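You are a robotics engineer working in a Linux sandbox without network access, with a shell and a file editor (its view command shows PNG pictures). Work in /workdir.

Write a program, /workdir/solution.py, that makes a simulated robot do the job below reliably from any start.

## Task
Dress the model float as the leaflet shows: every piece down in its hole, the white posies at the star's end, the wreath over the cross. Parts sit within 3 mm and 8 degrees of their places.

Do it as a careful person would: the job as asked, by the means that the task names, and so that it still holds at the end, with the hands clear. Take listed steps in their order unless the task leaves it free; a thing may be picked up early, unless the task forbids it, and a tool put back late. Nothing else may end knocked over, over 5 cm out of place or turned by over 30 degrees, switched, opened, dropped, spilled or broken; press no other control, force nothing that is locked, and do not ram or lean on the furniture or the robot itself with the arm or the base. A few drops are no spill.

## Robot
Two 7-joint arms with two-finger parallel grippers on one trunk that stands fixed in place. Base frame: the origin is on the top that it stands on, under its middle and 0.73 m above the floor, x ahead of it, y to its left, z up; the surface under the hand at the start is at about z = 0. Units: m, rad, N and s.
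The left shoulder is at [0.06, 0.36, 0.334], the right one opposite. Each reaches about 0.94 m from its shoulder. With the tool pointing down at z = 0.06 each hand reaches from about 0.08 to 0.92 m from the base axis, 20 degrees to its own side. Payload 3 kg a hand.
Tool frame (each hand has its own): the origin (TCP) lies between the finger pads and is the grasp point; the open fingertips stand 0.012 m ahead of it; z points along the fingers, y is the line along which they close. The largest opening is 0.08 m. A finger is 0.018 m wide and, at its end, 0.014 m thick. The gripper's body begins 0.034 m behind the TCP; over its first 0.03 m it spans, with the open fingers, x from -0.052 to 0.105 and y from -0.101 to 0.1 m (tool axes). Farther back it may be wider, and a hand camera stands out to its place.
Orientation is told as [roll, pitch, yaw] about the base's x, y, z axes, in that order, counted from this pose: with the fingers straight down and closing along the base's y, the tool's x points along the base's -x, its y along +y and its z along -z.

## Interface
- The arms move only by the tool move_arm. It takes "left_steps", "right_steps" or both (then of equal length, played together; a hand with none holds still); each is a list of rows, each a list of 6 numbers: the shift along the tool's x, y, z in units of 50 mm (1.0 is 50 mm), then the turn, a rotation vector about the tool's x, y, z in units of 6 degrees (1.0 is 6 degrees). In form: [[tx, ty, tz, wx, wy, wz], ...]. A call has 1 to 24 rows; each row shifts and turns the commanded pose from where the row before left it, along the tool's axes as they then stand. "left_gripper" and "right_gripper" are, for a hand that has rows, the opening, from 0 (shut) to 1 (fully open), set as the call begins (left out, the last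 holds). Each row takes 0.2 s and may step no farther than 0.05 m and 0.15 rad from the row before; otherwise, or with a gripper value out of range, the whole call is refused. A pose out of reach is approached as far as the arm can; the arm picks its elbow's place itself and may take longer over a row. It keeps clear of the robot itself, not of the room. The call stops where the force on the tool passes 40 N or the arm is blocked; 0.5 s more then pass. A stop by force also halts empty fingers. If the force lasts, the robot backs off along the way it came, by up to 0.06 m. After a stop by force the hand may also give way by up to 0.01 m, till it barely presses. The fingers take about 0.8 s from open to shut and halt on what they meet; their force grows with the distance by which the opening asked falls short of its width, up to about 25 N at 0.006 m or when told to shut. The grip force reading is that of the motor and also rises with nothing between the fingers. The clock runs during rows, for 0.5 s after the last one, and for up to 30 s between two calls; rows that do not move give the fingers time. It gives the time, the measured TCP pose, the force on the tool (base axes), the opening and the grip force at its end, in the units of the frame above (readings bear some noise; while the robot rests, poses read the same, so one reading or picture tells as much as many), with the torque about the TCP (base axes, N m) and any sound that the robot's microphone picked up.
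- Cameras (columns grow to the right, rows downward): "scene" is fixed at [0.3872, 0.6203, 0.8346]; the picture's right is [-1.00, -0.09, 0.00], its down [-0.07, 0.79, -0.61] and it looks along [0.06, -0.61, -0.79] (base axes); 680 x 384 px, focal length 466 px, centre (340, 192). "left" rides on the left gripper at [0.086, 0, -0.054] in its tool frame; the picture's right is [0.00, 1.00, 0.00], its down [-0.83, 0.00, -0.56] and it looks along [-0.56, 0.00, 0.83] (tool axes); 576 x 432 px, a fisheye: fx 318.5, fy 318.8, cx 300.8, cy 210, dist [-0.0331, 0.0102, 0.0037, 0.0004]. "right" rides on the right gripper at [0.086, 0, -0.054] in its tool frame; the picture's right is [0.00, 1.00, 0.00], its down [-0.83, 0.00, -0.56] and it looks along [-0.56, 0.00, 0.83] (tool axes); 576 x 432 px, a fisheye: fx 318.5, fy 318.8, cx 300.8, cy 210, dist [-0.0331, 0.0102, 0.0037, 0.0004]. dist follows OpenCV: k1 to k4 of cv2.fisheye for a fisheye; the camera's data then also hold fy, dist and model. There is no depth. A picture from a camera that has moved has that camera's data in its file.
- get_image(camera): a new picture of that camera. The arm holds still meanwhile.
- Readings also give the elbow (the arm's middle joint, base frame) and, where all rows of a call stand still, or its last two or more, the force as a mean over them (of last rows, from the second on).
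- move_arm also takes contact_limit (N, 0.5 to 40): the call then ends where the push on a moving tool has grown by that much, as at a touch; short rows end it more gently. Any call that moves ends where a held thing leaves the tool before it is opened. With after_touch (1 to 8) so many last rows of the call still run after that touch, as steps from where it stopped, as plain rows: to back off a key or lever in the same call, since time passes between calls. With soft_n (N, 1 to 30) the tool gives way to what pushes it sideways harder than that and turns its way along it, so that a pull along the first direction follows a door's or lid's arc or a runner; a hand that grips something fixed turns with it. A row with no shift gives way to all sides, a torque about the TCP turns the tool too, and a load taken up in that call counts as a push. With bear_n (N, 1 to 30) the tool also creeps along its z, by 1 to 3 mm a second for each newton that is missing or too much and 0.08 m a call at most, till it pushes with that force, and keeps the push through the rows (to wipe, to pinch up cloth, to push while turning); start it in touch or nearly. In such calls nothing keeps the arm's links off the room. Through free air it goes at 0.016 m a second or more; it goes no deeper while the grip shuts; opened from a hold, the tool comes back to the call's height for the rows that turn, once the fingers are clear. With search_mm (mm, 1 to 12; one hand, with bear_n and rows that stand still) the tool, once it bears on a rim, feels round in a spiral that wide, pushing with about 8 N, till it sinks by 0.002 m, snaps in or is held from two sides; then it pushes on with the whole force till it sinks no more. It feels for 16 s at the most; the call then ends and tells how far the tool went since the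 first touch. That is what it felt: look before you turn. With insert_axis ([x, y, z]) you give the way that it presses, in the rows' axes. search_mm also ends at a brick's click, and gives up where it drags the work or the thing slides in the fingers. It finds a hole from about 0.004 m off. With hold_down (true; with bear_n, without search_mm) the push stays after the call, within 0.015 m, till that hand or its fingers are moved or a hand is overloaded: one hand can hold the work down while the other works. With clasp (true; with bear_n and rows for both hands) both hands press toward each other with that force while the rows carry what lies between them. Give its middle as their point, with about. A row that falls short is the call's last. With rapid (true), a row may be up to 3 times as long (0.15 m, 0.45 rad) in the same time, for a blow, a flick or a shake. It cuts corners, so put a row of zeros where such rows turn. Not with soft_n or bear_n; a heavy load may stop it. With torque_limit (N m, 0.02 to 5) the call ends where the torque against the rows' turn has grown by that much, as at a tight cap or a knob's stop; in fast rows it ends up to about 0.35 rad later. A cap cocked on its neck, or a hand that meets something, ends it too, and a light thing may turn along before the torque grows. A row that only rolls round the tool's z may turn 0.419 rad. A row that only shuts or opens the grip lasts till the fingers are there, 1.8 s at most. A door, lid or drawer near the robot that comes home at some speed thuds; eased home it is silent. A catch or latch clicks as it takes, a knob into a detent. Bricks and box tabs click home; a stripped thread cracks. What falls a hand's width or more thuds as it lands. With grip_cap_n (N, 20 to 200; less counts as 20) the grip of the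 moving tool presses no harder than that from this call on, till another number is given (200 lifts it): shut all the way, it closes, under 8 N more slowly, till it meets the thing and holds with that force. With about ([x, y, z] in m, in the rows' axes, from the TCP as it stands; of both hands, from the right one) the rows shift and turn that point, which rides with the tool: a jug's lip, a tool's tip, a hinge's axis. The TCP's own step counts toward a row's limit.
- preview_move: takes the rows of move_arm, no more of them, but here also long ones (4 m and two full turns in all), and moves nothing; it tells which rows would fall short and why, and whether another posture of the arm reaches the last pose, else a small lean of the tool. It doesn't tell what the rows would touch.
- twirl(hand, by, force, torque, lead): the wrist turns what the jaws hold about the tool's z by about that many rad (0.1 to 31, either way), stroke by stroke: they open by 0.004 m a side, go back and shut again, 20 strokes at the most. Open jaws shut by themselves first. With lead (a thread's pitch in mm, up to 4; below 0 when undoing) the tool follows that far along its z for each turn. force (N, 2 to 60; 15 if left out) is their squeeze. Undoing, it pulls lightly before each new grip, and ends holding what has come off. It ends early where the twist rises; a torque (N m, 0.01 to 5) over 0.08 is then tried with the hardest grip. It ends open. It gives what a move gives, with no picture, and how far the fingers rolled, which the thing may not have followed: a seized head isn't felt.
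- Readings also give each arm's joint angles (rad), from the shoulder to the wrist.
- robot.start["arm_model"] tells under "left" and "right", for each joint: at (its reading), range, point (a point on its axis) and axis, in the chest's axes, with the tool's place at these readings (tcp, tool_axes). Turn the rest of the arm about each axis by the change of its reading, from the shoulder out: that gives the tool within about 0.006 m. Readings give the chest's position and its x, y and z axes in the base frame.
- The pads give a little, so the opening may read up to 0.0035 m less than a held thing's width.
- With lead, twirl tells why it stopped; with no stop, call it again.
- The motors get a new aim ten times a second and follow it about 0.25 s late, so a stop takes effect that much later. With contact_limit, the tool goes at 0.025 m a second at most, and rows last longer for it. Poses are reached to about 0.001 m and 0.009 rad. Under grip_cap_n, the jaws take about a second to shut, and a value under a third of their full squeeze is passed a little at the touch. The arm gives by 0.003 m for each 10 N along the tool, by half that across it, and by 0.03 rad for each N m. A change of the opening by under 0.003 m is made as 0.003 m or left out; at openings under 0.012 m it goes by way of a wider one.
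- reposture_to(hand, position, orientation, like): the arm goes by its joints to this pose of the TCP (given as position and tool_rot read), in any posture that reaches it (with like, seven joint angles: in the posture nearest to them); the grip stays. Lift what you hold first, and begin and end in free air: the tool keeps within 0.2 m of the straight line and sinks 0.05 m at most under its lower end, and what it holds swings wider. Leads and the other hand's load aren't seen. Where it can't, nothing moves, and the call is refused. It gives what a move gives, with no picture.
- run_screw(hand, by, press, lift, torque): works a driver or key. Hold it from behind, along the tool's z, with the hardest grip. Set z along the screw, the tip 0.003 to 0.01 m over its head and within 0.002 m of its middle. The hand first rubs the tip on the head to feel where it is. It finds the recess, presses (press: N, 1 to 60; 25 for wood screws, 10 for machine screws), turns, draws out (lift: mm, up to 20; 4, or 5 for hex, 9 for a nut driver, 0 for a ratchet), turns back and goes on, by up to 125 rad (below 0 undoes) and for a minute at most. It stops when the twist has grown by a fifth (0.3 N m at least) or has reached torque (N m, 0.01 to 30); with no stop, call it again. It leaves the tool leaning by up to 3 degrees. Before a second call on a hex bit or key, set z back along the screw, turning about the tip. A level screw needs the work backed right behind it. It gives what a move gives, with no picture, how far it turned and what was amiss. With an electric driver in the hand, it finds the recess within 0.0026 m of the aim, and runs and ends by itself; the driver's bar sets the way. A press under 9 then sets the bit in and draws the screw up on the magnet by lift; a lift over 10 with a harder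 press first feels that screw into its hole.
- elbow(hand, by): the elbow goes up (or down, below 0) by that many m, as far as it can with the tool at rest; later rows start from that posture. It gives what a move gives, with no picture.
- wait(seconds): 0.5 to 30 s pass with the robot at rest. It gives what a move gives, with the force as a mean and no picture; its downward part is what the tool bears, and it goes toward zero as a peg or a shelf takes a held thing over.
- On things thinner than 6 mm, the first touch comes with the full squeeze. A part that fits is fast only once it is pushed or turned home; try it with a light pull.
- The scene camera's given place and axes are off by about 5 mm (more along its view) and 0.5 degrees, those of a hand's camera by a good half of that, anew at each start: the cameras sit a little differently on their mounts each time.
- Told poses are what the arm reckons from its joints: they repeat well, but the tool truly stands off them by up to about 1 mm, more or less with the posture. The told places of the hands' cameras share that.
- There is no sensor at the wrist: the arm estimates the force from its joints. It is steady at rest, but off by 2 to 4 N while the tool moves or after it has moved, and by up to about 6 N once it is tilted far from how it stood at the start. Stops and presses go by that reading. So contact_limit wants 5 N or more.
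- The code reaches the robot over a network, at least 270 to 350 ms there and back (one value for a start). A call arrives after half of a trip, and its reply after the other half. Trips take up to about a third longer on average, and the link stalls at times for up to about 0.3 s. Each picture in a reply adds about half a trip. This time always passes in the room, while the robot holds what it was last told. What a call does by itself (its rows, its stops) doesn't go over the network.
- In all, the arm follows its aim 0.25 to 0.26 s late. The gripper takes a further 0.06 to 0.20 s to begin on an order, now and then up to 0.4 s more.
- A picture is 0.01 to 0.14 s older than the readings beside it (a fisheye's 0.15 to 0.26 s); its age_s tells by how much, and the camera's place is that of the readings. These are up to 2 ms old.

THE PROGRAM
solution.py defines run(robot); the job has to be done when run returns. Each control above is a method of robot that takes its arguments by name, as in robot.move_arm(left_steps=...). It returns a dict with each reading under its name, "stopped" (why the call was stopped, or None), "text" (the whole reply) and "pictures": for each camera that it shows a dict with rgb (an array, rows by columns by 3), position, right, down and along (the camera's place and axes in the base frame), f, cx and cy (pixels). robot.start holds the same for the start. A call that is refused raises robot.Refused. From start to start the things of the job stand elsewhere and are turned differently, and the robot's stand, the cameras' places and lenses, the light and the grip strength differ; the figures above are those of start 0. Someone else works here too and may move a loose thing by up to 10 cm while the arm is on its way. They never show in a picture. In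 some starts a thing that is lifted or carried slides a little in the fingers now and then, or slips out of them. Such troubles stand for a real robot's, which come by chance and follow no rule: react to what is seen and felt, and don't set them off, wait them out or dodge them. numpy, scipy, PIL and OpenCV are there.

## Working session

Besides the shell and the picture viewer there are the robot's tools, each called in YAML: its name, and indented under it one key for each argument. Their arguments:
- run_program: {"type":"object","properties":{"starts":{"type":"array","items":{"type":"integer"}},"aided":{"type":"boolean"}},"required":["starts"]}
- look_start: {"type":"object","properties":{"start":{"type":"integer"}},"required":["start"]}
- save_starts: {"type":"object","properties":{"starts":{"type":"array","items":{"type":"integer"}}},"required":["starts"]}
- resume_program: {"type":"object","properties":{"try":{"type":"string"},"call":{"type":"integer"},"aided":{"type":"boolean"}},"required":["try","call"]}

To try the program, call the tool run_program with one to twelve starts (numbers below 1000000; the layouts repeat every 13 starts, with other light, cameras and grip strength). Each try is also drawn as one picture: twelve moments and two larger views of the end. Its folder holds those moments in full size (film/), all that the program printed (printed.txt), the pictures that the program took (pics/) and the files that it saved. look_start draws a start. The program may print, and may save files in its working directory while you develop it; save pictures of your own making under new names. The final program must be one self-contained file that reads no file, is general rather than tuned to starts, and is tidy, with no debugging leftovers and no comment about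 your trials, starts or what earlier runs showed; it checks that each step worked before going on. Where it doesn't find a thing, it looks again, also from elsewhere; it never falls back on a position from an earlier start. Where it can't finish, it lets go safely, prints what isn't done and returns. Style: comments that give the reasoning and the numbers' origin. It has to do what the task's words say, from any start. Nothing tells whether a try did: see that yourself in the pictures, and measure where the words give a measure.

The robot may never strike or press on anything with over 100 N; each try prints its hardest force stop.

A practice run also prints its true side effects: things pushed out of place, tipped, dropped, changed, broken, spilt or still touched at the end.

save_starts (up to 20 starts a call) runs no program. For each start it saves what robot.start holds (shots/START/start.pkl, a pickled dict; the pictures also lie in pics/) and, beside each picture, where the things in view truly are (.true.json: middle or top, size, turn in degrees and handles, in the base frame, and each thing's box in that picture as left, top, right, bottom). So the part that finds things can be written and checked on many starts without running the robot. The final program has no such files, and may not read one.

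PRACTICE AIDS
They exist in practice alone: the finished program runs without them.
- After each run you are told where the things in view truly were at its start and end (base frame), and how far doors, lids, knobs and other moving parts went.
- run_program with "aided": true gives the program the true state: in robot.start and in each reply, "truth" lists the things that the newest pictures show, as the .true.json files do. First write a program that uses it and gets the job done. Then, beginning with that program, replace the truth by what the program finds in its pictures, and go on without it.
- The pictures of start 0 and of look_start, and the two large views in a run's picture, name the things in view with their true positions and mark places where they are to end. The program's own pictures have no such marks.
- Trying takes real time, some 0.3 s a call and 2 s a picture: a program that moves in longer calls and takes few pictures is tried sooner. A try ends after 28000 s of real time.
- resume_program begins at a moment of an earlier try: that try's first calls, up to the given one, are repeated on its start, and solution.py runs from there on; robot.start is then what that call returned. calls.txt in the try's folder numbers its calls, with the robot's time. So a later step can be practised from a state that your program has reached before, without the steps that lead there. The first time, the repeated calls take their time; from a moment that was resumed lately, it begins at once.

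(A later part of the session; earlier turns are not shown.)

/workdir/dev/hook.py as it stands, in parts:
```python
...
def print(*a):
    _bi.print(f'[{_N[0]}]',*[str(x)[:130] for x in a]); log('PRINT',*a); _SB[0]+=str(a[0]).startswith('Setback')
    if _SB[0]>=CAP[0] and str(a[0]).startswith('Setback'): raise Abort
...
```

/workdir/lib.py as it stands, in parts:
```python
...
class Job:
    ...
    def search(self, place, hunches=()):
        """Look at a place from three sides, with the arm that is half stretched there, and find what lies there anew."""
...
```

```bash
cd /workdir && cat src/45_clearance.py; grep -n "CAMERA" src/*.py | head -30
```

```text
# ---------------------------------------------------------------- keeping clear

class Heights:
    """The height of everything over a square of the table.

    A hand that is clear of it can come straight down, and go straight up again.
    """

    def __init__(self, things, middle, half, cell):
        self.corner, self.cell, self.grown = np.asarray(middle[:2]) - half, cell, {}
        self.map = np.zeros((int(2 * half / cell),) * 2, np.float32)
        for thing in things:
            corners = (carry(thing.T, thing.model.corners)[:, :2] - self.corner) / cell
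            low, high = (np.clip(v, 0, len(self.map)).astype(int) for v in (corners.min(0), corners.max(0) + 2))
            cells = np.mgrid[low[0]:high[0], low[1]:high[1]].reshape(2, -1).T
            for part in np.array_split(cells, 1 + len(cells) * len(thing.model.planes) // 1000000):
                at = tuple(part.T)
                self.map[at] = np.maximum(self.map[at], thing.model.tops(thing.T, self.corner + part * cell))

    def widened(self, margin):
        """The map with everything grown sideways by the margin, or shrunk if that is below 0."""
        reach = int(round(margin / self.cell))
        if reach not in self.grown:
            x, y = np.mgrid[-abs(reach):abs(reach) + 1, -abs(reach):abs(reach) + 1]
            disc = (np.hypot(x, y) <= abs(reach) + 0.3).astype(np.uint8)
            self.grown[reach] = (cv2.dilate if reach > 0 else cv2.erode)(self.map, disc)
        return self.grown[reach]

    def at_least(self, heights):
        higher = copy.copy(self)
        higher.map, higher.grown = np.maximum(self.map, heights), {}
        return higher

    def along(self, way):
        """The map of the highest thing that is passed on this way from each place."""
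        x, y = np.round(way[:2] / self.cell).astype(int).tolist()
        reach = max(abs(x), abs(y))
        line = cv2.line(np.zeros((2 * reach + 1,) * 2, np.uint8), (reach, reach), (reach + y, reach + x), 1)
        return self.at_least(cv2.dilate(self.map, line))

    def cells(self, points):
        cells = np.clip((points[..., :2] - self.corner) / self.cell + 0.5, 0, len(self.map) - 1).astype(np.int32)
        return cells[..., 0], cells[..., 1]

    def room(self, points, margin):
        """How high the points stand over all that lies within the margin of them sideways."""
        return points[..., 2] - self.widened(margin)[self.cells(points)]

    def apart(self, points, height):
        """How far the points lie, sideways, from all that reaches this height."""
        return cv2.distanceTransform((self.map < height).astype(np.uint8), cv2.DIST_L2, 5)[self.cells(points)] * self.cell


def table_map(things):
    """A coarse map of all that the arms can reach. The robot itself keeps off its stand."""
    return Heights([thing for thing in things if thing.kind != "stand"], (0.3, 0), 0.8, 5 * MM)


def spot_map(things, middle):
    """A fine map, wide enough for a leaning hand."""
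    return Heights([KEEP_OUT, *things], middle, 0.24, MM)


def spread_over(solid, spacing):
    """Points on a convex solid's edges and faces, about `spacing` mm apart."""
    hull, points = ConvexHull(solid[1]), []
    for a, b, c in hull.points[hull.simplices]:
        n = int(max(np.linalg.norm(b - a), np.linalg.norm(c - a), np.linalg.norm(c - b)) / spacing * 2) + 1
        i, j = np.triu_indices(n + 1)
        points.append(a + np.outer(i, b - a) / n + np.outer(n - j, c - a) / n)
    points = np.vstack(points)
    points = points[np.argsort(-np.linalg.norm(points - hull.points.mean(0), axis=1))]
    return points[np.unique(np.floor(points / spacing + 0.5), axis=0, return_index=True)[1]] * MM


# Points on the hand: close together near the fingertips, wider apart farther back.
FINGER = np.vstack([spread_over(solid, 3) for solid in gripper_solids(0)[3:6]])
BODY = np.vstack([spread_over(solid, spacing) for solid, spacing in zip(gripper_solids(0)[6:], (6, 5, 6, 5, 16, 25))])
BODY = BODY[(BODY[:, 2] > -70 * MM) | (np.arange(len(BODY)) % 3 == 0)]
ROUGH_HAND = np.vstack([spread_over(solid, 22) for solid in gripper_solids(OPEN)])
OPEN_HAND = Model(gripper_solids(OPEN), spacing=None)
# The robot's own guard lets no hand into this space round its stand, as preview_move tells.
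GUARD_SOLIDS = [solid for y in (-360, 360) for solid in (
    box("robot", (-90, 60), (y - 95, y + 95), (0, 153)),
    *(lathe("robot", [(0, r), (top, r)], (60, y), 24) for r, top in ((104, 153), (68, 390))))]
KEEP_OUT = Thing("guard", Model(STAND_SOLIDS + GUARD_SOLIDS, spacing=None), np.eye(4))
KEEP_OUT_MAP = table_map([KEEP_OUT])
TALLEST = 0.27  # the leaflet and the cross on the float are 0.263 m high
UNSEEN = table_map([]).at_least(TALLEST)
MARGINS = np.array([1, 2, 3, 4.5, 6, 9]) * MM


def fingers(opening, every=1):
    """Points on both fingers, for one opening or for each of several."""
    side = FINGER[::every] + np.multiply.outer(opening, (0, 0.5, 0))[..., None, :]
    return np.concatenate([side, side * (1, -1, 1)], -2)


def clearance(heights, tools, openings):
    """For each tool pose, the widest of MARGINS that the hand keeps from everything, or 0.

    Fingertips may come within a millimetre of what is under them: heights are the best known sizes.
    """
    kept, openings = np.zeros(len(tools)), np.broadcast_to(openings, len(tools))
    alive = np.flatnonzero(heights.room(carry(tools, BODY[::9]), MARGINS[0]).min(1) > 0)
    for part in np.array_split(alive, 1 + len(alive) // 100):
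        body, tips = (carry(tools[part], points).astype(np.float32) for points in (BODY, fingers(openings[part])))
        for margin in MARGINS:
            clear = heights.room(body, margin).min(1) > min(margin, 6 * MM)
            clear &= heights.room(tips, margin).min(1) > MM
            part, body, tips = part[clear], body[clear], tips[clear]
            kept[part] = margin
    return kept


def leaning(numbers):
    """The hand's axes from the first three numbers of each row: its lean about x and y, and its heading."""
    return rot(numbers[:, :3] * (1, 1, 0)) @ rot(numbers[:, :3] * UP) @ FINGERS_DOWN


def best_of(merit_of, low, high, count=40):
    """Rows of numbers within the bounds, and their merits: the best of many random ones, each bettered in ever smaller steps."""
    low, high = np.array(low), np.array(high)
    rows = RANDOM.uniform(low, high, (2400, len(low)))
    rows = rows[np.argsort(-np.concatenate([merit_of(part) for part in np.array_split(rows, 6)]))[:count]]
    for spread in 0.09 * 0.78 ** np.arange(10):
        change = RANDOM.normal(size=(10, *rows.shape)) * spread * np.minimum(high - low, 2)
        change[0] = 0
        tries = np.clip(rows + change, low, high)
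        merits = merit_of(tries.reshape(-1, len(low))).reshape(10, -1)
        rows = tries[merits.argmax(0), np.arange(count)]
    return rows, merits.max(0)
src/30_seeing.py:24:CAMERA = pose((0.086, 0, -0.054), rot((0, -34.2 * DEG, 0)) @ rot(UP * np.pi / 2))
src/30_seeing.py:42:        return self.tool @ CAMERA @ self.mount
src/60_plans.py:156:        tools = pose(target - axes[:, :, 2] * reach[:, None], axes) @ inv(CAMERA)
```

```bash
cd /workdir && cat dev/y6.py; echo ------; cat dev/sim.py | head -150; echo -----; cat dev/ends.py; ls runs | tail -20; cat runs/038_start2606/printed.txt
```

```text
from dev.util import *
def cams(run):
    g=[l.split() for l in open(f'runs/{run}/calls.txt') if 'get_image' in l]
    fs=[f for f in sorted(glob.glob(f'runs/{run}/pics/*.png'),key=lambda f:int(f.split('/')[-1].split('_')[0])) if not f.split('/')[-1].startswith('000')]
    return {int(c[0]):f for c,f in zip(g,fs)}
def cam(f):
    j=json.load(open(f[:-4]+'.json')); return pose(j['position'],np.array([j['right'],j['down'],j['along']]).T)
if __name__=='__main__':
    C=cams('038_start2606'); F=flat_pose(.429,.017,0,138*DEG); posy=Thing('pink posy',MODELS['pink posy'],pose((.336,.037,.08)))
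    print([((F@p.T)[:3,3]*1e3).round() for p in PLACES if p.kind=='lantern'])
    for c in (632,635,641,644,648,655,661,664,668,671):
        if c not in C: continue
        E=cam(C[c]); T=E@inv(CAMERA)
        print(c,'tool',(T[:3,3]*1e3).round(1),'tilt %.0f'%(angle(T[:3,2],-UP)/DEG),'eye',(E[:3,3]*1e3).round(),'eye-posy %.0f'%(posy.model.distance(spot(inv(posy.T),E[:3,3]))*1e3),'hand-posy %.1f'%(Model(gripper_solids(.03),spacing=None).distance(carry(inv(T)@posy.T,posy.model.cloud)).min()*1e3))
------
# kinematic fake robot on the saved scenes: python -m dev.sim starts
from dev.f3 import *
import lib
class Fake:
    class Refused(Exception): pass
    def __init__(s,J): s.J=J; s.A={a.side:a for a in J.arms}; s.t=0; s.n=0; s.gap=9; s.next=0; s.room=9; s.rep=0
    def roll(s,k):
        side='left' if 'left_steps' in k else 'right'; a=s.A[side]; T=a.tool; q=a.joints; Q=[]; ok=True
        rows=k[side+'_steps']; assert 1<=len(rows)<=24
        for r in rows:
            r=np.array(r); assert np.linalg.norm(r[:3])<=1.0001 and np.linalg.norm(r[3:])*6*DEG<=.15
            T=T@pose(r[:3]*.05,rot(r[3:]*6*DEG)); q,sp=a.solve(T[None],q); q=q[0]; Q.append(q); ok&=sp[0]>=0
        return a,T,np.array(Q),ok
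    def preview_move(s,**k): s.t+=.35; return {'text':'ok' if s.roll(k)[3] else 'short by'}
    def done(s,a,T,Q):
        g=gap_between(a,Q,a.other.joints[None]).min()
        if not s.handing and g<.01: print('   GAP %.3f'%g,a.side,(T[:3,3]*1e3).round())
        put(a,T,Q[-1]); s.n+=1; return {'stopped':None,'t':s.t}
    handing=False
    def move_arm(s,**k):
        a,T,Q,ok=s.roll(k); s.t+=.85+.2*len(Q)*(2 if 'contact_limit' in k else 1)
        if not ok: print('   SHORT')
        g=k.get(a.side+'_gripper')
        if g is not None: a.readings[a.side+'_width']=g*OPEN if g>0 else s.next
        return s.done(a,T,Q)
    def reposture_to(s,hand,position,like,orientation):
        a=s.A[hand]; T=pose(position,Rotation.from_euler('xyz',orientation).as_matrix()@FINGERS_DOWN); s.t+=1+1.55*np.abs(a.joints-like).max(); s.rep+=1
        return s.done(a,T,np.linspace(a.joints,like,20))
class V:
    def __init__(s): s.robot_parts=[]
class F:
    def __init__(s,model,T,views,slack,frame=None,others=(),spreads=()):
        s.T=T; s.support=s.weakest=.8; s.count=100
        if slack is FIRM: s.T=frame@pose(RANDOM.normal(size=3)*(.7*MM,.4*MM,0))@inv(frame)@T
        elif model.radius<.1 and slack is not SETTLED: s.T=shifted(T,RANDOM.normal(size=3)*(.3*MM,.3*MM,0))
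lib.Fit=F
def look(a): a.robot.t+=1.2; return V()
Arm.look=look
def survey(J):
    for arm in J.arms:
        for x,y,h,l in SWEEP[arm.side]:
            try: J.look_at(arm,(x,y,0),h*DEG,l,.39,UNSEEN)
            except Hitch as e: print('   survey',e)
    for arm in J.arms[::-1]:
        if not arm.calibrated: J.tune(arm,[])
    J.sure=True
Job.survey=survey; lib.calibrate=lambda *a:None; lib.Backdrop=lambda *a:None
def find_pieces(S,b,guesses=()):
    for p in guesses:
        if p.slack is not FREE: S.loose.append(p); continue
        P=p.T; R=min(p.model.rests[1:],key=lambda R:abs(R[2,2]-P[2,2])); R=flat_pose(0,0,0,np.arctan2(P[1,2],P[0,2])-np.arctan2(R[1,2],R[0,2]))@R
        c=p.centre*(1,1,0); S.loose.append(Thing(p.kind,p.model,shifted(R,c+UP*S.level(c)))); print('   MOVED',p.kind,(c*1e3).round(),'tilt %.0f'%(angle(R[:3,2],UP)/DEG))
Scene.find_pieces=find_pieces; Scene.shows=lambda *a:True
_cr=Job.choose_rescue
def cr(J,places):
    m=_cr(J,places)
    if m: print('   RESCUE',type(m).__name__,m.piece.kind,(m.piece.centre*1e3).round(),desc(m) if isinstance(m,Pick) else '','in hole' if J.scene.holder_of(m.piece) else '')
    return m
Job.choose_rescue=cr
_c=Job.close_on
def c(J,arm,piece,site,op,**k): arm.robot.next=site.width; _c(J,arm,piece,site,op,**k); arm.robot.next=0
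Job.close_on=c
_h=Job.hand_over
def h(J,g,*a): g.robot.handing=True; print('   handover',g.load.kind,g.side); _h(J,g,*a); g.robot.handing=False
Job.hand_over=h
_rk=Job.rake
def rk(J,*a): print('   RAKE',a[1].piece.kind); _rk(J,*a)
Job.rake=rk
_pu=Job.push
def pu(J,m): print('   PUSH',m.piece.kind,(m.stroke*1e3).round()); _pu(J,m)
Job.push=pu
_hv=Job.hover
def hv(J,m,ch):
    try: return _hv(J,m,ch)
    except Hitch: print('   hover failed',desc(m) if isinstance(m,Pick) else 'push',(m.piece.centre*1e3).round()); raise
Job.hover=hv
def simulate(s,edit=None):
    J=job_of(s); R=Fake(J); t0=time.process_time()
    if edit: edit(J.scene)
    for k in MODELS:
        if J.scene.missing(k): print(s,'missing',k)
    for a in J.arms: a.robot=R; a.readings.update({k:v for k,v in load(f'shots/{s}/start.pkl').items() if k.startswith(a.side)})
    print('start',s); J.run(); print(s,'robot t %.0f calls %d repostures %d cpu %.0f'%(R.t,R.n,R.rep,time.process_time()-t0),flush=True)
if __name__=='__main__':
    for s in list(map(int,sys.argv[1:])) or STARTS: simulate(s)
-----
import sys,glob,cv2,numpy as np,re
ims=[]
for d in sorted(glob.glob(f'runs/{sys.argv[1]}_start*')):
    if len(sys.argv)>2 and d.split('start')[1] not in sys.argv[2:]: continue
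    fs=sorted(glob.glob(d+'/pics/*.png'),key=lambda f:int(f.split('/')[-1].split('_')[0]))
    for f in (fs[-4],fs[-2]):
        im=cv2.imread(f)[10:380,100:500].copy(); cv2.putText(im,d.split('start')[1],(5,20),0,.7,(0,255,255),2); ims.append(im)
cols=4;H,W=ims[0].shape[:2]
o=np.zeros((H*((len(ims)+cols-1)//cols),W*cols,3),np.uint8)
for k,i in enumerate(ims): o[H*(k//cols):H*(k//cols)+H,W*(k%cols):W*(k%cols)+W]=i
cv2.imwrite('pics/a.png',o)
036_start1418
036_start1437
036_start1454
037_start1
037_start10
037_start4
037_start6
037_start8
038_start10410
038_start11700
038_start13001
038_start14304
038_start15607
038_start16911
038_start2606
038_start3905
038_start5208
038_start6512
038_start7809
038_start9102
Setback: the lantern doesn't go into its place.
Setback: the lantern didn't stay in its place.
The float is dressed.
```

```bash
cd /workdir && export OMP_NUM_THREADS=1 OPENBLAS_NUM_THREADS=1 && python -m dev.y6; sed -n 625,680p runs/038_start2606/calls.txt | cut -c1-200; cat dev/near.py; ls runs/038_start2606 | head; ls runs/038_start2606/pics | wc -l
```

```text
[array([576.,  56.,  80.]), array([452., 167.,  80.]), array([ 406., -133.,   80.]), array([282., -22.,  80.])]
641 tool [283.2 -22.5 167.6] tilt 60 eye [288.  67. 120.] eye-posy 36 hand-posy 22.7
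644 tool [283.6 -22.6 150.7] tilt 60 eye [288.  67. 104.] eye-posy 43 hand-posy 19.4
648 tool [284.1 -21.4 142.1] tilt 60 eye [288.  68.  94.] eye-posy 46 hand-posy 10.2
655 tool [296.3  -9.7 210. ] tilt 9 eye [350.  45. 276.] eye-posy 138 hand-posy 67.2
661 tool [285.1 -19.5 191.2] tilt 45 eye [353.  52. 168.] eye-posy 35 hand-posy 19.9
664 tool [286.2 -19.2 150.1] tilt 45 eye [354.  53. 127.] eye-posy 10 hand-posy 10.2
668 tool [283.3 -24.2 135.1] tilt 46 eye [351.  47. 110.] eye-posy 6 hand-posy 1.1
671 tool [282.3 -23.4 185.3] tilt 46 eye [350.  48. 160.] eye-posy 26 hand-posy 12.7
625 1055.7 s move_arm
626 1056.1 s get_image
627 1056.6 s preview_move
628 1059.7 s move_arm
629 1061.0 s move_arm
630 1063.1 s move_arm
631 1063.5 s get_image
632 1065.3 s preview_move
633 1067.1 s move_arm
634 1075.0 s reposture_to
635 1075.3 s preview_move
636 1076.4 s move_arm
637 1076.7 s get_image
638 1081.5 s reposture_to
639 1081.9 s preview_move
640 1082.9 s move_arm
641 1083.3 s get_image
642 1084.7 s preview_move
643 1086.4 s move_arm
644 1086.8 s get_image
645 1088.2 s preview_move
646 1089.9 s move_arm
647 1107.4 s move_arm
648 1107.8 s get_image
649 1110.8 s move_arm
650 1111.8 s preview_move
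651 1113.3 s move_arm
652 1116.0 s reposture_to
653 1116.4 s preview_move
654 1117.6 s move_arm
655 1118.0 s get_image
656 1120.1 s preview_move
657 1121.2 s move_arm
658 1123.7 s reposture_to
659 1124.0 s preview_move
660 1125.3 s move_arm
661 1125.6 s get_image
662 1127.1 s preview_move
663 1129.8 s move_arm
664 1130.2 s get_image
665 1131.6 s preview_move
666 1133.2 s move_arm
667 1147.8 s move_arm
668 1148.1 s get_image
669 1150.3 s move_arm
670 1152.2 s move_arm
671 1152.6 s get_image
672 1154.2 s move_arm
673 1154.7 s preview_move
674 1156.4 s move_arm
675 1160.4 s reposture_to
676 1163.0 s reposture_to
677 1163.3 s preview_move
678 1165.0 s move_arm
679 1165.3 s get_image
680 1167.8 s reposture_to
import sys,glob,cv2,numpy as np
def pics(run):
    calls=[l.split() for l in open(f'runs/{run}/calls.txt')]
    fs=sorted(glob.glob(f'runs/{run}/pics/*.png'),key=lambda f:int(f.split('/')[-1].split('_')[0]))
    g=[c for c in calls if c[3]=='get_image']
    return g,[f for f in fs if not f.split('/')[-1].startswith('000')]
ims=[]
for a in sys.argv[1:]:
    run,call,b,n=a.split(':'); g,fs=pics(run); print(run,len(g),len(fs))
    k=sum(int(c[0])<int(call) for c in g); off=len(fs)-len(g)
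    for i in range(k-int(b),k+int(n)):
        im=cv2.resize(cv2.imread(fs[i+off]),None,fx=.68,fy=.68); cv2.putText(im,f"{run[-3:]} c{g[i][0]} {g[i][1]}s {fs[i+off].split('_')[-1][0]}",(5,20),0,.6,(0,255,255),2); ims.append(im)
cols=4;H,W=ims[0].shape[:2]
o=np.zeros((H*((len(ims)+cols-1)//cols),W*cols,3),np.uint8)
for k,i in enumerate(ims): o[H*(k//cols):H*(k//cols)+H,W*(k%cols):W*(k%cols)+W]=i
cv2.imwrite('pics/a.png',o)
calls.txt
film
film.png
pics
printed.txt
solution.py
528
```

```bash
cd /workdir && sed -n 1,240p src/50_arms.py
```

```text
# ---------------------------------------------------------------- arms

LINK = 0.058    # the radius of the arm's links and joints
CEILING = 0.45  # from here, even the 0.15 m long cross hangs clear of all on the table


def evenly(corners):
    """Postures at most 0.1 rad apart from each corner to the next."""
    return np.vstack([corners[0], *(np.linspace(a, b, int(np.abs(b - a).max() / 0.1) + 2)[1:] for a, b in zip(corners, corners[1:]))])


class Arm:
    """One arm with its hand and camera. Both arms share `readings`, the newest reply."""

    # An elbow-up posture with the wrist in the middle of its range, and how much each joint is drawn to it.
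    REST = np.array([0, 0, 0, 2.1, 0, 1.1, -0.785])
    PULL = np.array([0.1, 0.2, 0.5, 0.2, 0.5, 0.3, 0.0])

    def __init__(self, robot, side, readings):
        self.robot, self.side, self.readings = robot, side, readings
        self.sign = 1 if side == "left" else -1
        model = robot.start["arm_model"][side]
        chest = pose(readings["chest position"], np.array(readings["chest axes"]).T)
        self.at, self.range = np.array(model["at"]), np.array(model["range"])
        self.points, self.axes = carry(chest, np.array(model["point"])), unit(np.array(model["axis"]) @ chest[:3, :3].T)
        self.tool_at = chest @ pose(model["tcp"], rot(turn_of(np.array(model["tool_axes"]).T)))
        self.mount = np.eye(4)    # how far the camera sits off its place
        self.calibrated = self.parked = False
        self.white = np.ones(3)   # the table's colour in this camera
        self.load = None          # the piece in the fingers
        self.other = None

    def reading(self, name):
        return np.array(self.readings[f"{self.side}_{name}"])

    @property
    def tool(self):
        return pose(self.reading("position"), Rotation.from_euler("xyz", self.reading("tool_rot")).as_matrix() @ FINGERS_DOWN)

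    @property
    def joints(self):
        return self.reading("joint angles")

    @property
    def width(self):
        return float(self.reading("width"))

    def forward(self, q):
        """For n postures: the tool's poses, and the points and directions of the joints' axes."""
        R, t, points, axes = np.eye(3), np.zeros((len(q), 3)), [], []
        for point, axis, change in zip(self.points, self.axes, (q - self.at).T[:, :, None, None]):
            points.append(R @ point + t)
            axes.append(R @ axis + 0 * t)
            cross = np.cross(np.eye(3), axis)
            R = R @ (np.eye(3) + np.sin(change) * cross + (1 - np.cos(change)) * (cross @ cross))
            t = points[-1] - R @ point
        return pose(t, R) @ self.tool_at, np.stack(points, 1), np.stack(axes, 1)

    def solve(self, tools, near=None, swivel=0.0):
        """Postures for these tool poses, and how far each stays from a joint's end (below 0: out of reach).

        They are the nearest to the postures `near`, or else to the rest posture. `swivel` draws
        the third joint toward that reading, which lays the elbow over to one side.
        """
        rest = self.REST + np.eye(7)[2] * swivel
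        if near is None:
            q = np.tile(rest, (len(tools), 1))
            q[:, 0] = self.turn_toward(spot(tools, (0, 0, -0.2))) - swivel
            q[:, 6] += self.twist(self.forward(q)[0], tools)
        else:
            q = np.array(np.broadcast_to(near, (len(tools), 7)))
        low, high = self.range[:, 0] + 0.05, self.range[:, 1] - 0.05
        draws = near is None or swivel != 0
        for left in range(30 if draws else 14, -1, -1):
            now, points, axes = self.forward(q)
            # A radian counts as 0.3 m; the damping keeps the steps small near a stretched or folded arm.
            miss = np.hstack([tools[:, :3, 3] - now[:, :3, 3], 0.3 * turn_of(tools[:, :3, :3] @ np.swapaxes(now[:, :3, :3], 1, 2))])
            drawn = draws and left > 6
            if left == 0 or not drawn and np.abs(miss).max(initial=0) < 0.05 * MM:
                break
            slopes = np.concatenate([np.cross(axes, now[:, None, :3, 3] - points), 0.3 * axes], 2)
            drift = (rest - q) * self.PULL * 0.3 * drawn
            wanted = miss - np.einsum("nij,ni->nj", slopes, drift)
            step = drift + (slopes @ np.linalg.solve(np.swapaxes(slopes, 1, 2) @ slopes + 5e-4 * np.eye(6), wanted[..., None]))[..., 0]
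            q = q + step / np.maximum(1, np.abs(step).max(1) / 0.4)[:, None]
            q[:, :6] = np.clip(q[:, :6], low[:6], high[:6])
        if draws:
            q[:, 6] = (q[:, 6] - self.REST[6] + np.pi) % (2 * np.pi) - np.pi + self.REST[6]
        spare = np.minimum(q - self.range[:, 0], self.range[:, 1] - q).min(1)
        return q, np.where(np.linalg.norm(miss, axis=1) < 1.5 * MM, spare, -1.0)

    def turn_toward(self, points):
        """The first joint's reading at which the arm points at these places."""
        out = points - self.points[0]
        return np.arctan2(out[..., 1], out[..., 0]) * np.sign(self.axes[0, 2])

    def twist(self, now, tools):
        """The last joint's turn that best brings the tool's x axis round to where it is wanted."""
        x = np.einsum("nij,ni->nj", swing(now[:, :3, 2], tools[:, :3, 2]) @ now[:, :3, :3], tools[:, :3, 0])
        return np.arctan2(x[:, 1], x[:, 0]) * np.sign(self.axes[6] @ self.tool_at[:3, 2])

    def balls(self, q):
        """Centres of balls of radius LINK that cover the arm from the wrist back; the first seven lie below the elbow."""
        tools, p, a = self.forward(q)
        p, a = np.swapaxes(p, 0, 1), np.swapaxes(a, 0, 1)
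        along = unit(a[4] * np.sum(a[4] * (p[4] - p[3]), -1, keepdims=True))  # the two arms count this joint opposite ways
        forearm = [p[4] - along * back + a[5] * side
                   for back, side in ((0, 0), (0, 0.072), (0.08, 0.062), (0.16, 0.03), (0.23, 0), (0.3, 0))]
        knuckles = [p[joint] + a[joint] * side * half for joint, half in ((3, 0.055), (1, 0.07)) for side in (-1, 1)]
        return np.stack([spot(tools, (0, 0, -0.22)), *forearm, *knuckles, *(p[1] + (p[2] - p[1]) * share for share in (0.3, 0.55, 0.8))], 1)

    def order(self, control, **arguments):
        try:
            self.readings.update(getattr(self.robot, control)(**arguments))
        except self.robot.Refused as refusal:
            raise Hitch(f"the {self.side} arm's order was refused: {refusal}")
        stopped = self.readings["stopped"]
        if stopped and self.load and "left the tool" in stopped:
            self.readings.update(self.robot.wait(seconds=1))  # the opening tells, once the fingers have shut
        return stopped

    def falls_short(self, rows):
        return "short by" in self.robot.preview_move(**{self.side + "_steps": rows})["text"]

    def follow(self, goals, step=0.045, opening=None, preview=True, **options):
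        """Move straight from goal to goal. Gives why the arm was stopped, or None.

        An arm that falls short strays from its way, so the rows are previewed first.
        """
        goals = list(goals)
        if opening is not None:
            options[self.side + "_gripper"] = float(np.clip(opening / OPEN, 0, 1))
        while goals:
            rows, at = [], self.tool  # a call's rows count from where the tool is
            while goals and len(rows) < 24:
                whole = inv(at) @ goals[0]
                count = int(max(np.linalg.norm(whole[:3, 3]) / step, np.linalg.norm(turn_of(whole[:3, :3])) / 0.14)) + 1
                end = between(at, goals[0], 1 / count) if count > 1 else goals.pop(0)
                change, at = inv(at) @ end, end
                rows.append(np.r_[change[:3, 3] / (50 * MM), turn_of(change[:3, :3]) / (6 * DEG)].tolist())
            if preview and self.falls_short(rows):
                raise Hitch(f"the {self.side} hand can't get there from its posture")
            if stopped := self.order("move_arm", **{self.side + "_steps": rows}, **options):
                return stopped
            if not self.is_at(at, 12 * MM):
                return "it has strayed from its way"
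        return None

    def expect_free(self, stopped):
        if stopped:
            raise Trouble(f"the {self.side} hand didn't get to its aim: {stopped}")

    def is_at(self, goal, within):
        miss = inv(goal) @ self.tool
        return np.linalg.norm(miss[:3, 3]) < within and np.linalg.norm(turn_of(miss[:3, :3])) < within / 0.12

    def grip(self, opening):
        self.follow([self.tool], opening=opening, preview=False)

    def withdraw(self, goal, step=0.006):
        """Go back the way that the hand came, slowly, so that a pin or a finger slides out without catching."""
        self.follow([goal], step, preview=False)

    def feel_to(self, goals, step=0.02):
        """Move through the goals till the hand touches something. 6 N is just over the force reading's drift."""
        self.follow(goals, step, contact_limit=6)
        return self.is_at(goals[-1], 3 * MM)

    def feel_for_hole(self):
        """Bear on a rim and feel round it in a spiral, straight down whichever way the hand leans."""
        self.order("move_arm", **{self.side + "_steps": [[0] * 6] * 3}, bear_n=8, search_mm=4,
                   insert_axis=(-UP @ self.tool[:3, :3]).tolist())

    def tap_for_hole(self, seated):
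        """Lift off a rim and come down beside the aim, on one side after the other. A peg's chamfer takes in 1.5 mm."""
        for turn in np.array([180, 0, 120, 240, 60, 300]) * DEG:
            aim = seated @ pose(1.5 * MM * np.array([np.cos(turn), np.sin(turn), 0]))
            self.follow([raised(self.tool, 6 * MM), raised(aim, self.tool[2, 3] - aim[2, 3] + 6 * MM)], 0.004, preview=False)
            self.feel_to([raised(aim, -2 * MM)], step=0.004)
            if self.tool[2, 3] - seated[2, 3] < 5 * MM:
                return

    def is_boxed_in(self):
        """Whether a joint's end or the robot's guard keeps the hand from going straight up."""
        lift = CEILING - self.tool[2, 3]
        rows = [np.r_[self.tool[2, :3] * lift / 10 / (50 * MM), 0, 0, 0].tolist()] * 10
        return lift > 0 and (self.solve(raised(self.tool, lift)[None], self.joints)[1][0] <= 0 or self.falls_short(rows))

    def try_each(self, goals):
        """Feel toward the first of the goals that is in reach."""
        for goal in goals:
            with contextlib.suppress(Hitch):
                self.feel_to([goal])
                return

    def turn_joints(self, q):
        """Go to a posture with all joints turning evenly. Rows would let the elbow drift, so they are the second choice."""
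        way = self.forward(np.linspace(self.joints, q, 17))[0]
        places = way[:, :3, 3]
        bulge = np.linalg.norm(places - np.linspace(places[0], places[-1], 17), axis=1).max()
        if bulge > 0.15 or places[:, 2].min() < places[[0, -1], 2].min() - 0.04:  # the robot allows 0.2 and 0.05
            self.turn_joints((self.joints + q) / 2)
            self.turn_joints(q)
            return
        try:
            stopped = self.order("reposture_to", hand=self.side, position=places[-1].tolist(), like=q.tolist(),
                                 orientation=Rotation.from_matrix(way[-1, :3, :3] @ FINGERS_DOWN).as_euler("xyz").tolist())
        except Hitch:
            stopped = self.follow(way[1:])
        self.expect_free(stopped)

    def go_by(self, corners, posture, opening):
        """Go up to the first corner, through the others and down to the posture; the fingers move only once they are up.

        Gives False at a corner that the joints miss by so much that the hand would take another way from there.
        """
        way, self.parked = list(self.forward(np.vstack([evenly(corners), posture]))[0]), False
        by_joints = np.abs(np.diff(corners, axis=0)).max() > 0.5
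        if (by_joints or opening and opening > self.width + 5 * MM) and not self.is_at(way[0], 4 * MM):
            self.expect_free(self.follow([way.pop(0)]))
        if by_joints:
            for here, there in zip(corners, corners[1:]):
                if np.abs(self.joints - here).max() > 0.3:
                    return False
                self.turn_joints(there)
            way = way[-1:]
        if not self.is_at(way[-1], 4 * MM) or opening is not None and abs(opening - self.width) > 2 * MM:
            self.expect_free(self.follow(way, opening=opening))
        return True

    def look(self):
        other_hand = Thing("hand", Model(gripper_solids(self.other.width), spacing=None), self.other.tool)
        self.readings.update(self.robot.get_image(camera=self.side))
        return View(self.readings["pictures"][self.side], self.mount, self.white, self.tool, self.width, [other_hand])

    @property
    def held(self):
        """The load in the base frame."""
        return Thing(self.load.kind, self.load.model, self.tool @ self.load.T)
```

```bash
cd /workdir && python dev/near.py 038_start2606:641:8:8
```

```text
038_start2606 261 261
```

View /workdir/pics/a.png

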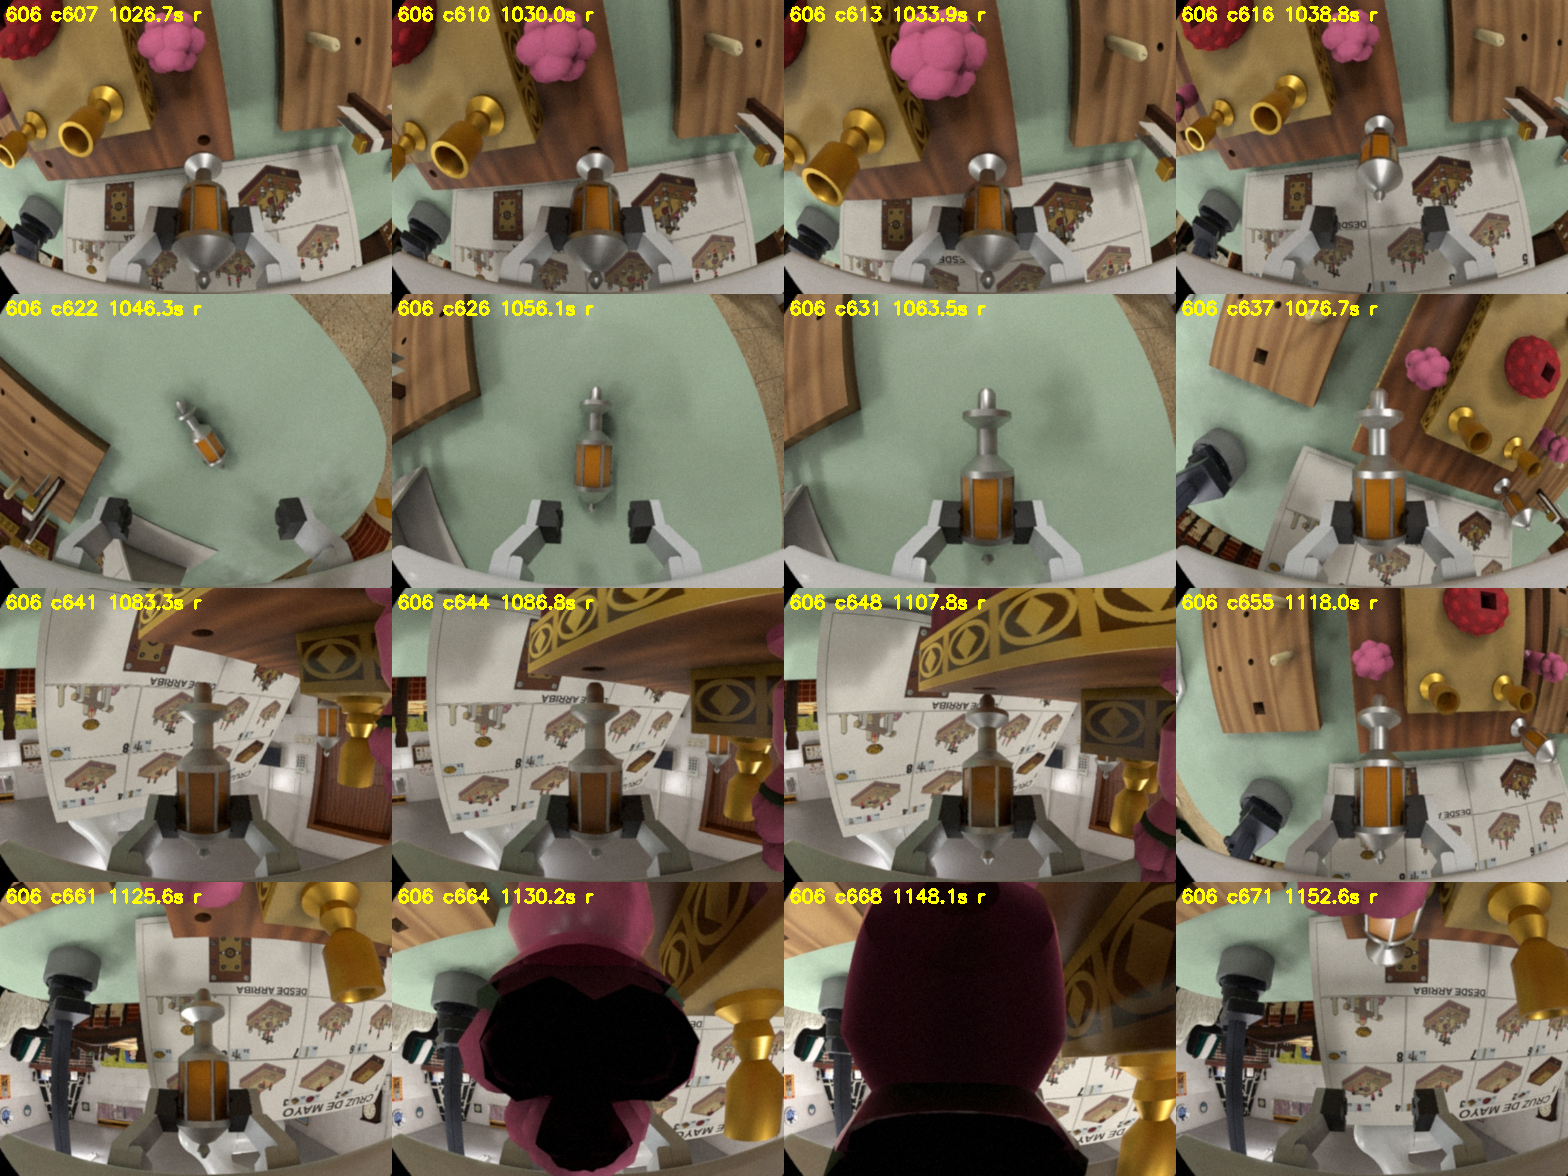

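```bash
cd /workdir && cat dev/hook.py | head -80; ls runs/036_start1306 | grep -v pkl | head; grep -c . runs/036_start*/log.txt
```

```text
# ---- dev hook
import pickle as _pk, time as _tm, sys as _sys, builtins as _bi, functools as _ft
np.set_printoptions(precision=2,suppress=True,linewidth=220)
_log=open('log.txt','w',buffering=1)
def log(*a): _bi.print(*a,file=_log)
def print(*a):
    _bi.print(f'[{_N[0]}]',*[str(x)[:130] for x in a]); log('PRINT',*a); _SB[0]+=str(a[0]).startswith('Setback')
    if _SB[0]>=CAP[0] and str(a[0]).startswith('Setback'): raise Abort
_order=Arm.order; _look=Arm.look; _N=[0,0]; _J=[None]; _TR=[None]
def _o(self,control,**k):
    if self.readings['t']>CAP[1]: raise Abort
    _N[0]+=1
    try: st=_order(self,control,**k)
    except Hitch as e: log(f'    [{_N[0]}] REFUSED',self.side,control,self.joints.round(1),np.round(k.get('like',0),1),str(e)[-90:]); raise
    r=self.readings
    if 'like' in k and np.abs(self.joints-k['like']).max()>.1: log('    OTHER POSTURE',self.joints.round(2),np.round(k['like'],2))
    if st and self.load and 'left the tool' in st: _N[0]+=1
    rows=k.get(self.side+'_steps',[]); opt={a.replace(self.side+'_','')[:4]:(round(b,2) if isinstance(b,float) else b) for a,b in k.items() if not a.endswith('_steps') and a not in('like','position','orientation','hand','insert_axis')}
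    log(f"    [{_N[0]}] t{r['t']:.0f} {self.side[0]} {control[:4]} n{len(rows)}",*[f'{a}={b}' for a,b in opt.items()],(self.tool[:3,3]*1e3).round(1),'q',self.joints.round(1),'F',self.reading('force').round(0),'w%.1f'%(self.width*1e3),(st or '')[:110].replace('the force on the tool changed by as much as was asked','TOUCH').split(';')[0], r['text'][r['text'].find('search'):][:200] if 'search_mm' in k else '', 'SOUND '+str(r.get('sound')) if r.get('sound') else '')
    return st
def _l(self,*a,**k):
    _N[0]+=1; _N[1]+=1; r=self.robot.get_image
    class P:
        def get_image(s,**kw):
            x=r(**kw); _N[1]>1 or log(list(x),x['stopped']); p=dict(x['pictures'][self.side]); p['reading']={a:b for a,b in {**self.readings,**x}.items() if a not in('pictures','truth','arm_model','text')}; p['truth']=_TR[0]=x.get('truth'); p['mount']=self.mount.copy(); p['white']=self.white.copy(); p['side']=self.side
            p['load']=None if self.load is None else (self.load.kind,self.load.T,self.load.gripped)
            S=_J[0].scene; p['things']=[(t.kind,t.T,t.slack is FLAT) for t in S.things] if S else []
            q=dict(p); q['rgb']=cv2.imencode('.png',np.asarray(p['rgb']))[1]; _pk.dump(q,open('v%03d.pkl'%_N[1],'wb')); return x
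    keep=self.robot; self.robot=P()
    try: v=_look(self,*a,**k)
    finally: self.robot=keep
    v.name='v%03d'%_N[1]; log(f'    [{_N[0]}] look',self.side,v.name); return v
_tt=Arm.go_by
def _t(self,corners,*a):
    r=_tt(self,corners,*a)
    if not r: log('    REPLAN',self.side,self.joints.round(2),[c.round(2) for c in corners])
    return r
Arm.go_by=_t
_fs=Arm.falls_short
def _s(self,rows):
    _N[0]+=1; r=self.robot.preview_move(**{self.side+'_steps':rows})
    if 'every row is in reach' not in r['text']: log(f'    [{_N[0]}] PREVIEW',r['text'][:330])
    return 'short by' in r['text']
Arm.falls_short=_s
_te=Arm.try_each
def _e(self,goals): log('    WRIGGLE',self.side,((goals[0]-self.tool)[:3,3]*1e3).round()); return _te(self,goals)
Arm.try_each=_e
_fp=find_path
def find_path(arm,q,heights):
    try: return _fp(arm,q,heights)
    except Hitch: log('    NOPATH',arm.side,arm.joints.round(1),q.round(1)); raise
class Abort(BaseException): pass
CAP=[26,4500]; _SB=[0]
Arm.order=_o; Arm.look=_l
_NAME={id(m):k for k,m in [*MODELS.items(),('float',FLOAT),('board',BOARD),('leaflet',LEAFLET)]}
_fit=Fit.__init__
def _f(self,model,T,views,*a,**k):
    _fit(self,model,T,views,*a,**k)
    f=_sys._getframe(1); who=f.f_code.co_name
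    if who=='fit': who=f.f_back.f_code.co_name
    if who in('rate','<genexpr>') or self.count==0: return
    c=spot(self.T,model.centre); d=(c-spot(T,model.centre))*1e3; tr=''
    for t in _TR[0] or []:
        if _NAME[id(model)].split()[-1] in t['name'] and np.linalg.norm(c-t['centre'])<.02: tr='true-err %s'%((c-t['centre'])*1e3).round(1)
    log(f'      fit {who} {_NAME[id(model)]} n{self.count} s{self.support:.2f} w{self.weakest:.2f} d{d.round(1)} r{(turn_of(self.T[:3,:3]@T[:3,:3].T)/DEG).round(1)}',tr)
Fit.__init__=_f
def _d(x):
    if isinstance(x,Pick): return f"<{x.piece.kind} {(x.piece.centre*1e3).round()} {x.arm.side} {x.site.role}{x.site.height*1e3:.0f} m{x.margin*1e3:.1f} tilt{angle(x.tool[:3,2],-UP)/DEG:.0f} op{x.opening*1e3:.0f} sk{angle(squareness(x.site,x.piece.T[:3,:3],x.tool[:3,:3]),x.tool[:3,1])/DEG:.0f} ptilt{angle(x.piece.T[:3,2],UP)/DEG:.0f}>"
    if isinstance(x,Push): return f"<PUSH {x.piece.kind} {(x.piece.centre*1e3).round()} {x.arm.side} by {(x.stroke*1e3).round()} z{x.tool[2,3]*1e3:.0f} op{x.opening*1e3:.0f} merit{x.merit:.1f}>"
    if isinstance(x,Arm): return x.side
    if isinstance(x,Place): return f'{x.kind}@{(x.T[:2,3]*1e3).round()}'
    if isinstance(x,np.ndarray) and x.shape==(3,): return str((x*1e3).round())
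    if isinstance(x,Thing): return f'{x.kind}{(x.centre*1e3).round()}'
    return ''
def _wrap(name):
    fn=getattr(Job,name,None)
    if fn is None: return
    def w(self,*a,**k):
        _J[0]=self; t=_tm.process_time()
calls.txt
film
film.png
log.txt
pics
printed.txt
solution.py
runs/036_start1306/log.txt:1435
runs/036_start1318/log.txt:1564
runs/036_start1334/log.txt:1474
runs/036_start1351/log.txt:1799
runs/036_start1361/log.txt:1581
runs/036_start1367/log.txt:1493
runs/036_start1388/log.txt:1492
runs/036_start1395/log.txt:1350
runs/036_start1404/log.txt:1354
runs/036_start1418/log.txt:2687
runs/036_start1437/log.txt:1392
runs/036_start1454/log.txt:1650
```

```bash
cd /workdir && grep -n "class Load" -A22 src/*.py; grep -n "^def spot" -A6 src/10_geometry.py; grep -n "def shows" -A14 src/48_scene.py
```

```text
src/60_plans.py:342:class Load(Thing):
src/60_plans.py-343-    """A piece in the fingers, posed in the tool frame: as it was gripped, and as it was last seen."""
src/60_plans.py-344-
src/60_plans.py-345-    def __init__(self, piece, tool, site, opening):
src/60_plans.py-346-        super().__init__(piece.kind, piece.model, inv(tool) @ piece.T)
src/60_plans.py-347-        # The pads turn it square and centre it.
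src/60_plans.py-348-        self.untouched, middle = self.T, spot(self.T, UP * site.height)
src/60_plans.py-349-        square = swing(squareness(site, self.T[:3, :3], np.eye(3)), np.eye(3)[1])
src/60_plans.py-350-        self.T = self.gripped = pose(middle * (1, 0, 1), square) @ shifted(self.T, -middle)
src/60_plans.py-351-        self.opening, self.doubts = opening, 0  # the latter counts the pictures in a row that didn't show it well
src/60_plans.py-352-        # The turns (degrees) at which it is yet to be tried in its hole. The mound's peg is hidden, and goes in within 4 degrees.
src/60_plans.py-353-        self.tries = [0, 5, -5, 11, -11, 22, -22] if site.across == "facets" else [0, 0, 0]
src/60_plans.py-354-
src/60_plans.py-355-
src/60_plans.py-356-class Pick:
src/60_plans.py-357-    """A way to take a piece: with which arm, at which site, tool pose and opening, and how good a way it is."""
src/60_plans.py-358-
src/60_plans.py-359-    def __init__(self, piece, arm, site, tool, opening, margin, merit):
src/60_plans.py-360-        self.piece, self.arm, self.site, self.tool = piece, arm, site, tool
src/60_plans.py-361-        self.opening, self.margin, self.merit = opening, margin, merit
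src/60_plans.py-362-
src/60_plans.py-363-    @property
src/60_plans.py-364-    def start(self):
65:def spot(T, point):
66-    return T[..., :3, :3] @ np.asarray(point, float) + T[..., :3, 3]
67-
68-
69-def shifted(T, by):
70-    return pose(by) @ T
71-
145:    def shows(self, kind, T, view):
146-        """Whether the view shows such a piece standing at T, by its outline and its colours."""
147-        piece = Thing(kind, MODELS[kind], T, PLAY)
148-        return (self.fit(piece, [view], spreads=(3, 2, 1.5)).support > 0.33
149-                and judge([Backdrop(view, self.table, self.things)], piece.model, piece.T[None])[1][0] > 0)
150-
151-    def confirm(self, views):
152-        """Measure the float and the boards anew, as far as they show; what is stuck in them goes along."""
153-        for thing in (self.float, *self.boards):
154-            fit = Fit(thing.model, thing.T, views, SETTLED, others=self.around(thing), spreads=(5, 2.5, 1.2))
155-            if fit.count < 80:
156-                continue
157-            if fit.weakest < 0.3 or np.linalg.norm((fit.T - thing.T)[:3, 3]) > 8 * MM:
158-                raise Trouble(f"the {thing.kind} isn't where it was")
159-            for piece in self.loose:
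```

```bash
cd /workdir && cat > dev/y7.py <<'E'
import glob,re
n=0
for f in sorted(glob.glob('runs/036_start*/log.txt')):
    L=open(f).read().split('\n')
    print(f, 'let_go', sum('let_go' in l and 'fit' not in l for l in L))
    for i,l in enumerate(L):
        if 'sear=4' in l:
            n+=1
            nxt=[x.strip()[:90] for x in L[i+1:i+7] if 'find_load' in x or 'let_go' in x or 'PRINT' in x]
            print('   ',l.strip()[:14],re.search(r'search.*',l).group(0)[:90] if re.search(r'search.*',l) else '',nxt)
print(n)
E
python dev/y7.py | cut -c1-330
```

```text
runs/036_start1306/log.txt let_go 20
    [149] t312 r m  ['fit find_load mound n187 s0.68 w0.67 d[-1.3 -0.3  0.1] r[ 0.5  0.1 -0.1]', '> let_go right']
    [482] t790 r m  ['fit find_load lantern n223 s0.61 w0.55 d[-1.5 -0.5  0.1] r[ 0.1 -0.2  0.5]', '> let_go right']
    [515] t848 r m  ['fit find_load lantern n219 s0.50 w0.43 d[-1.4 -1.5  0.1] r[ 0.2 -0.  -0.3]', '> let_go right']
    [584] t972 l m  ['fit find_load lantern n123 s0.68 w0.64 d[-0.7  0.8  1.3] r[-0.7  2.2 -0.6]', '> let_go left']
runs/036_start1318/log.txt let_go 20
    [264] t502 r m  ['fit find_load candlestick n168 s0.72 w0.71 d[-0.7 -0.3  0.1] r[-0.1  0.1  0.2]', '> let_go right']
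    [588] t1022 r   ['fit find_load lantern n229 s0.67 w0.62 d[-1.2 -0.4  0.1] r[-0.1 -0.2  0.1]', '> let_go right']
    [621] t1067 r   ['fit find_load lantern n226 s0.61 w0.53 d[-0.7 -1.2  0.1] r[ 0.3  0.1 -0.1]', '> let_go right']
runs/036_start1334/log.txt let_go 20
    [120] t249 r m  ['fit find_load mound n215 s0.29 w0.31 d[3.8 0.4 0.1] r[-0.  0.  0.]', "PRINT Setback: the mound doesn't go into its place."]
    [166] t325 r m  ['fit find_load mound n173 s0.64 w0.62 d[ 0.8 -0.9 -0.7] r[-0.2  0.2 -0.4]', '> let_go right']
    [442] t749 r m  ['fit find_load white posy n237 s0.37 w0.35 d[-0.9 -0.9 -0.5] r[-0.8  1.5 -0.4]', '> let_go right']
runs/036_start1351/log.txt let_go 20
    [210] t414 l m  ['fit find_load knocker n110 s0.42 w0.34 d[-0.1  0.5  0. ] r[ 0.6 -0.5  0.1]', "PRINT Setback: the knocker doesn't go into its place."]
    [224] t436 l m  ['fit find_load knocker n110 s0.39 w0.31 d[-0.2  0.4 -0. ] r[ 0.3 -0.3 -0.3]', '> let_go left']
    [256] t486 r m  ['fit find_load candlestick n156 s0.67 w0.68 d[-0.2  0.3  0.1] r[-0.1  0.3  0.1]', '> let_go right']
    [441] t835 l m  ['fit find_load candlestick n153 s0.70 w0.70 d[ 0.   0.3 -0. ] r[-0.4  0.  -0. ]', '> let_go left']
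    [587] t1070 l   ['fit find_load white posy n302 s0.37 w0.29 d[ 0.2 -0.1 -0.3] r[-0.1  0.   0. ]', "PRINT Setback: the white posy doesn't go into its place."]
    [731] t1287 r   ['fit find_load lantern n222 s0.55 w0.50 d[-0.9 -0.3  0.1] r[-0.2 -0.3  0.1]', '> let_go right']
    [795] t1396 r   ['fit find_load lantern n220 s0.45 w0.39 d[0.5 0.3 0. ] r[-0.4 -0.4 -0.1]', '> let_go right']
runs/036_start1361/log.txt let_go 20
    [147] t316 r m  ['fit find_load knocker n100 s0.57 w0.61 d[-0.5  0.4 -0. ] r[ 0.6 -0.3 -0.4]', '> let_go right']
    [583] t980 r m  ['fit find_load lantern n214 s0.58 w0.59 d[0.3 0.8 0.1] r[-0.2  0.2  0.1]', '> let_go right']
runs/036_start1367/log.txt let_go 20
    [179] t348 l m  ['fit find_load knocker n137 s0.42 w0.21 d[ 1.2 -1.  -0.3] r[-2.   1.2 -0.7]', '> let_go left']
    [515] t835 r m  ['fit find_load lantern n207 s0.70 w0.65 d[-1.2 -0.1  0. ] r[ 0.  -0.1  0.1]', '> let_go right']
    [578] t941 r m  ['fit find_load lantern n205 s0.60 w0.56 d[ 1.8  0.6 -0. ] r[-0.5 -0.5  0.6]', '> let_go right']
runs/036_start1388/log.txt let_go 20
    [164] t307 l m  ['fit find_load knocker n95 s0.48 w0.54 d[ 1.2 -1.1 -0.3] r[-1.2  0.8 -0.9]', '> let_go left']
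    [486] t790 r m  ['fit find_load lantern n167 s0.58 w0.54 d[-4.5 -1.8  0.1] r[-0.5 -0.3  0.4]', '> let_go right']
    [518] t852 r m  ['fit find_load lantern n162 s0.39 w0.38 d[-2.9 -1.4  0. ] r[-0.1 -0.   0.1]', '> let_go right']
runs/036_start1395/log.txt let_go 20
    [330] t567 r m  ['fit find_load pink posy n264 s0.76 w0.70 d[-0.7 -0.1  0.5] r[0.9 1.5 0.7]', '> let_go right']
    [508] t842 r m  ['fit find_load lantern n198 s0.55 w0.50 d[1.7 3.4 0. ] r[-0.3 -1.3  0.7]', '> let_go right']
runs/036_start1404/log.txt let_go 20
    [261] t435 r m  ['fit find_load white posy n206 s0.66 w0.63 d[ 2.8  1.3 -0.1] r[ 1.4 -6.6  0.7]', '> let_go right']
    [296] t502 r m  ['fit find_load pink posy n222 s0.62 w0.64 d[-0.7 -1.7  0. ] r[-0.3  1.9  0.3]', '> let_go right']
    [403] t663 r m  ['fit find_load lantern n228 s0.63 w0.60 d[-0.9 -0.   0.1] r[ 0.1 -0.3 -0.5]', '> let_go right']
    [436] t709 r m  ['fit find_load lantern n226 s0.59 w0.52 d[-0.9 -0.9  0.1] r[ 0.3 -0.   0.1]', '> let_go right']
    [470] t778 r m  ['fit find_load lantern n229 s0.45 w0.44 d[-0.7 -0.4  0.1] r[-1.9 -0.4  0.5]', '> let_go right']
runs/036_start1418/log.txt let_go 19
    [1038] t1814 r  ['fit find_load lantern n184 s0.54 w0.45 d[-4.5 -0.6  0.1] r[0.5 0.  0.2]', '> let_go right']
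    [1104] t1907 r  ['fit find_load lantern n211 s0.44 w0.45 d[-1. -1.  0.] r[ 0.3  0.  -0. ]', '> let_go right']
runs/036_start1437/log.txt let_go 20
    [127] t240 r m  ['fit find_load mound n181 s0.68 w0.68 d[0.2 0.3 0. ] r[ 0.1  0.3 -0.2]', '> let_go right']
    [452] t735 r m  ['fit find_load lantern n162 s0.51 w0.49 d[-3.1 -1.2  0. ] r[-0.1 -0.1  0.1]', '> let_go right']
runs/036_start1454/log.txt let_go 20
    [203] t381 l m  ['fit find_load knocker n81 s0.43 w0.45 d[ 1.9 -2.2 -0.5] r[ 0.1 -0.1 -0.4]', "PRINT Setback: the knocker doesn't go into its place."]
    [295] t554 l m  ['fit find_load knocker n98 s0.59 w0.62 d[ 0.4 -0.9 -0.3] r[-0.1  0.  -0.4]', '> let_go left']
    [473] t842 l m  ['fit find_load candlestick n117 s0.30 w0.35 d[ 2.  -1.5  0.6] r[ 0.  -0.1 -0. ]', '> let_go left']
39
```

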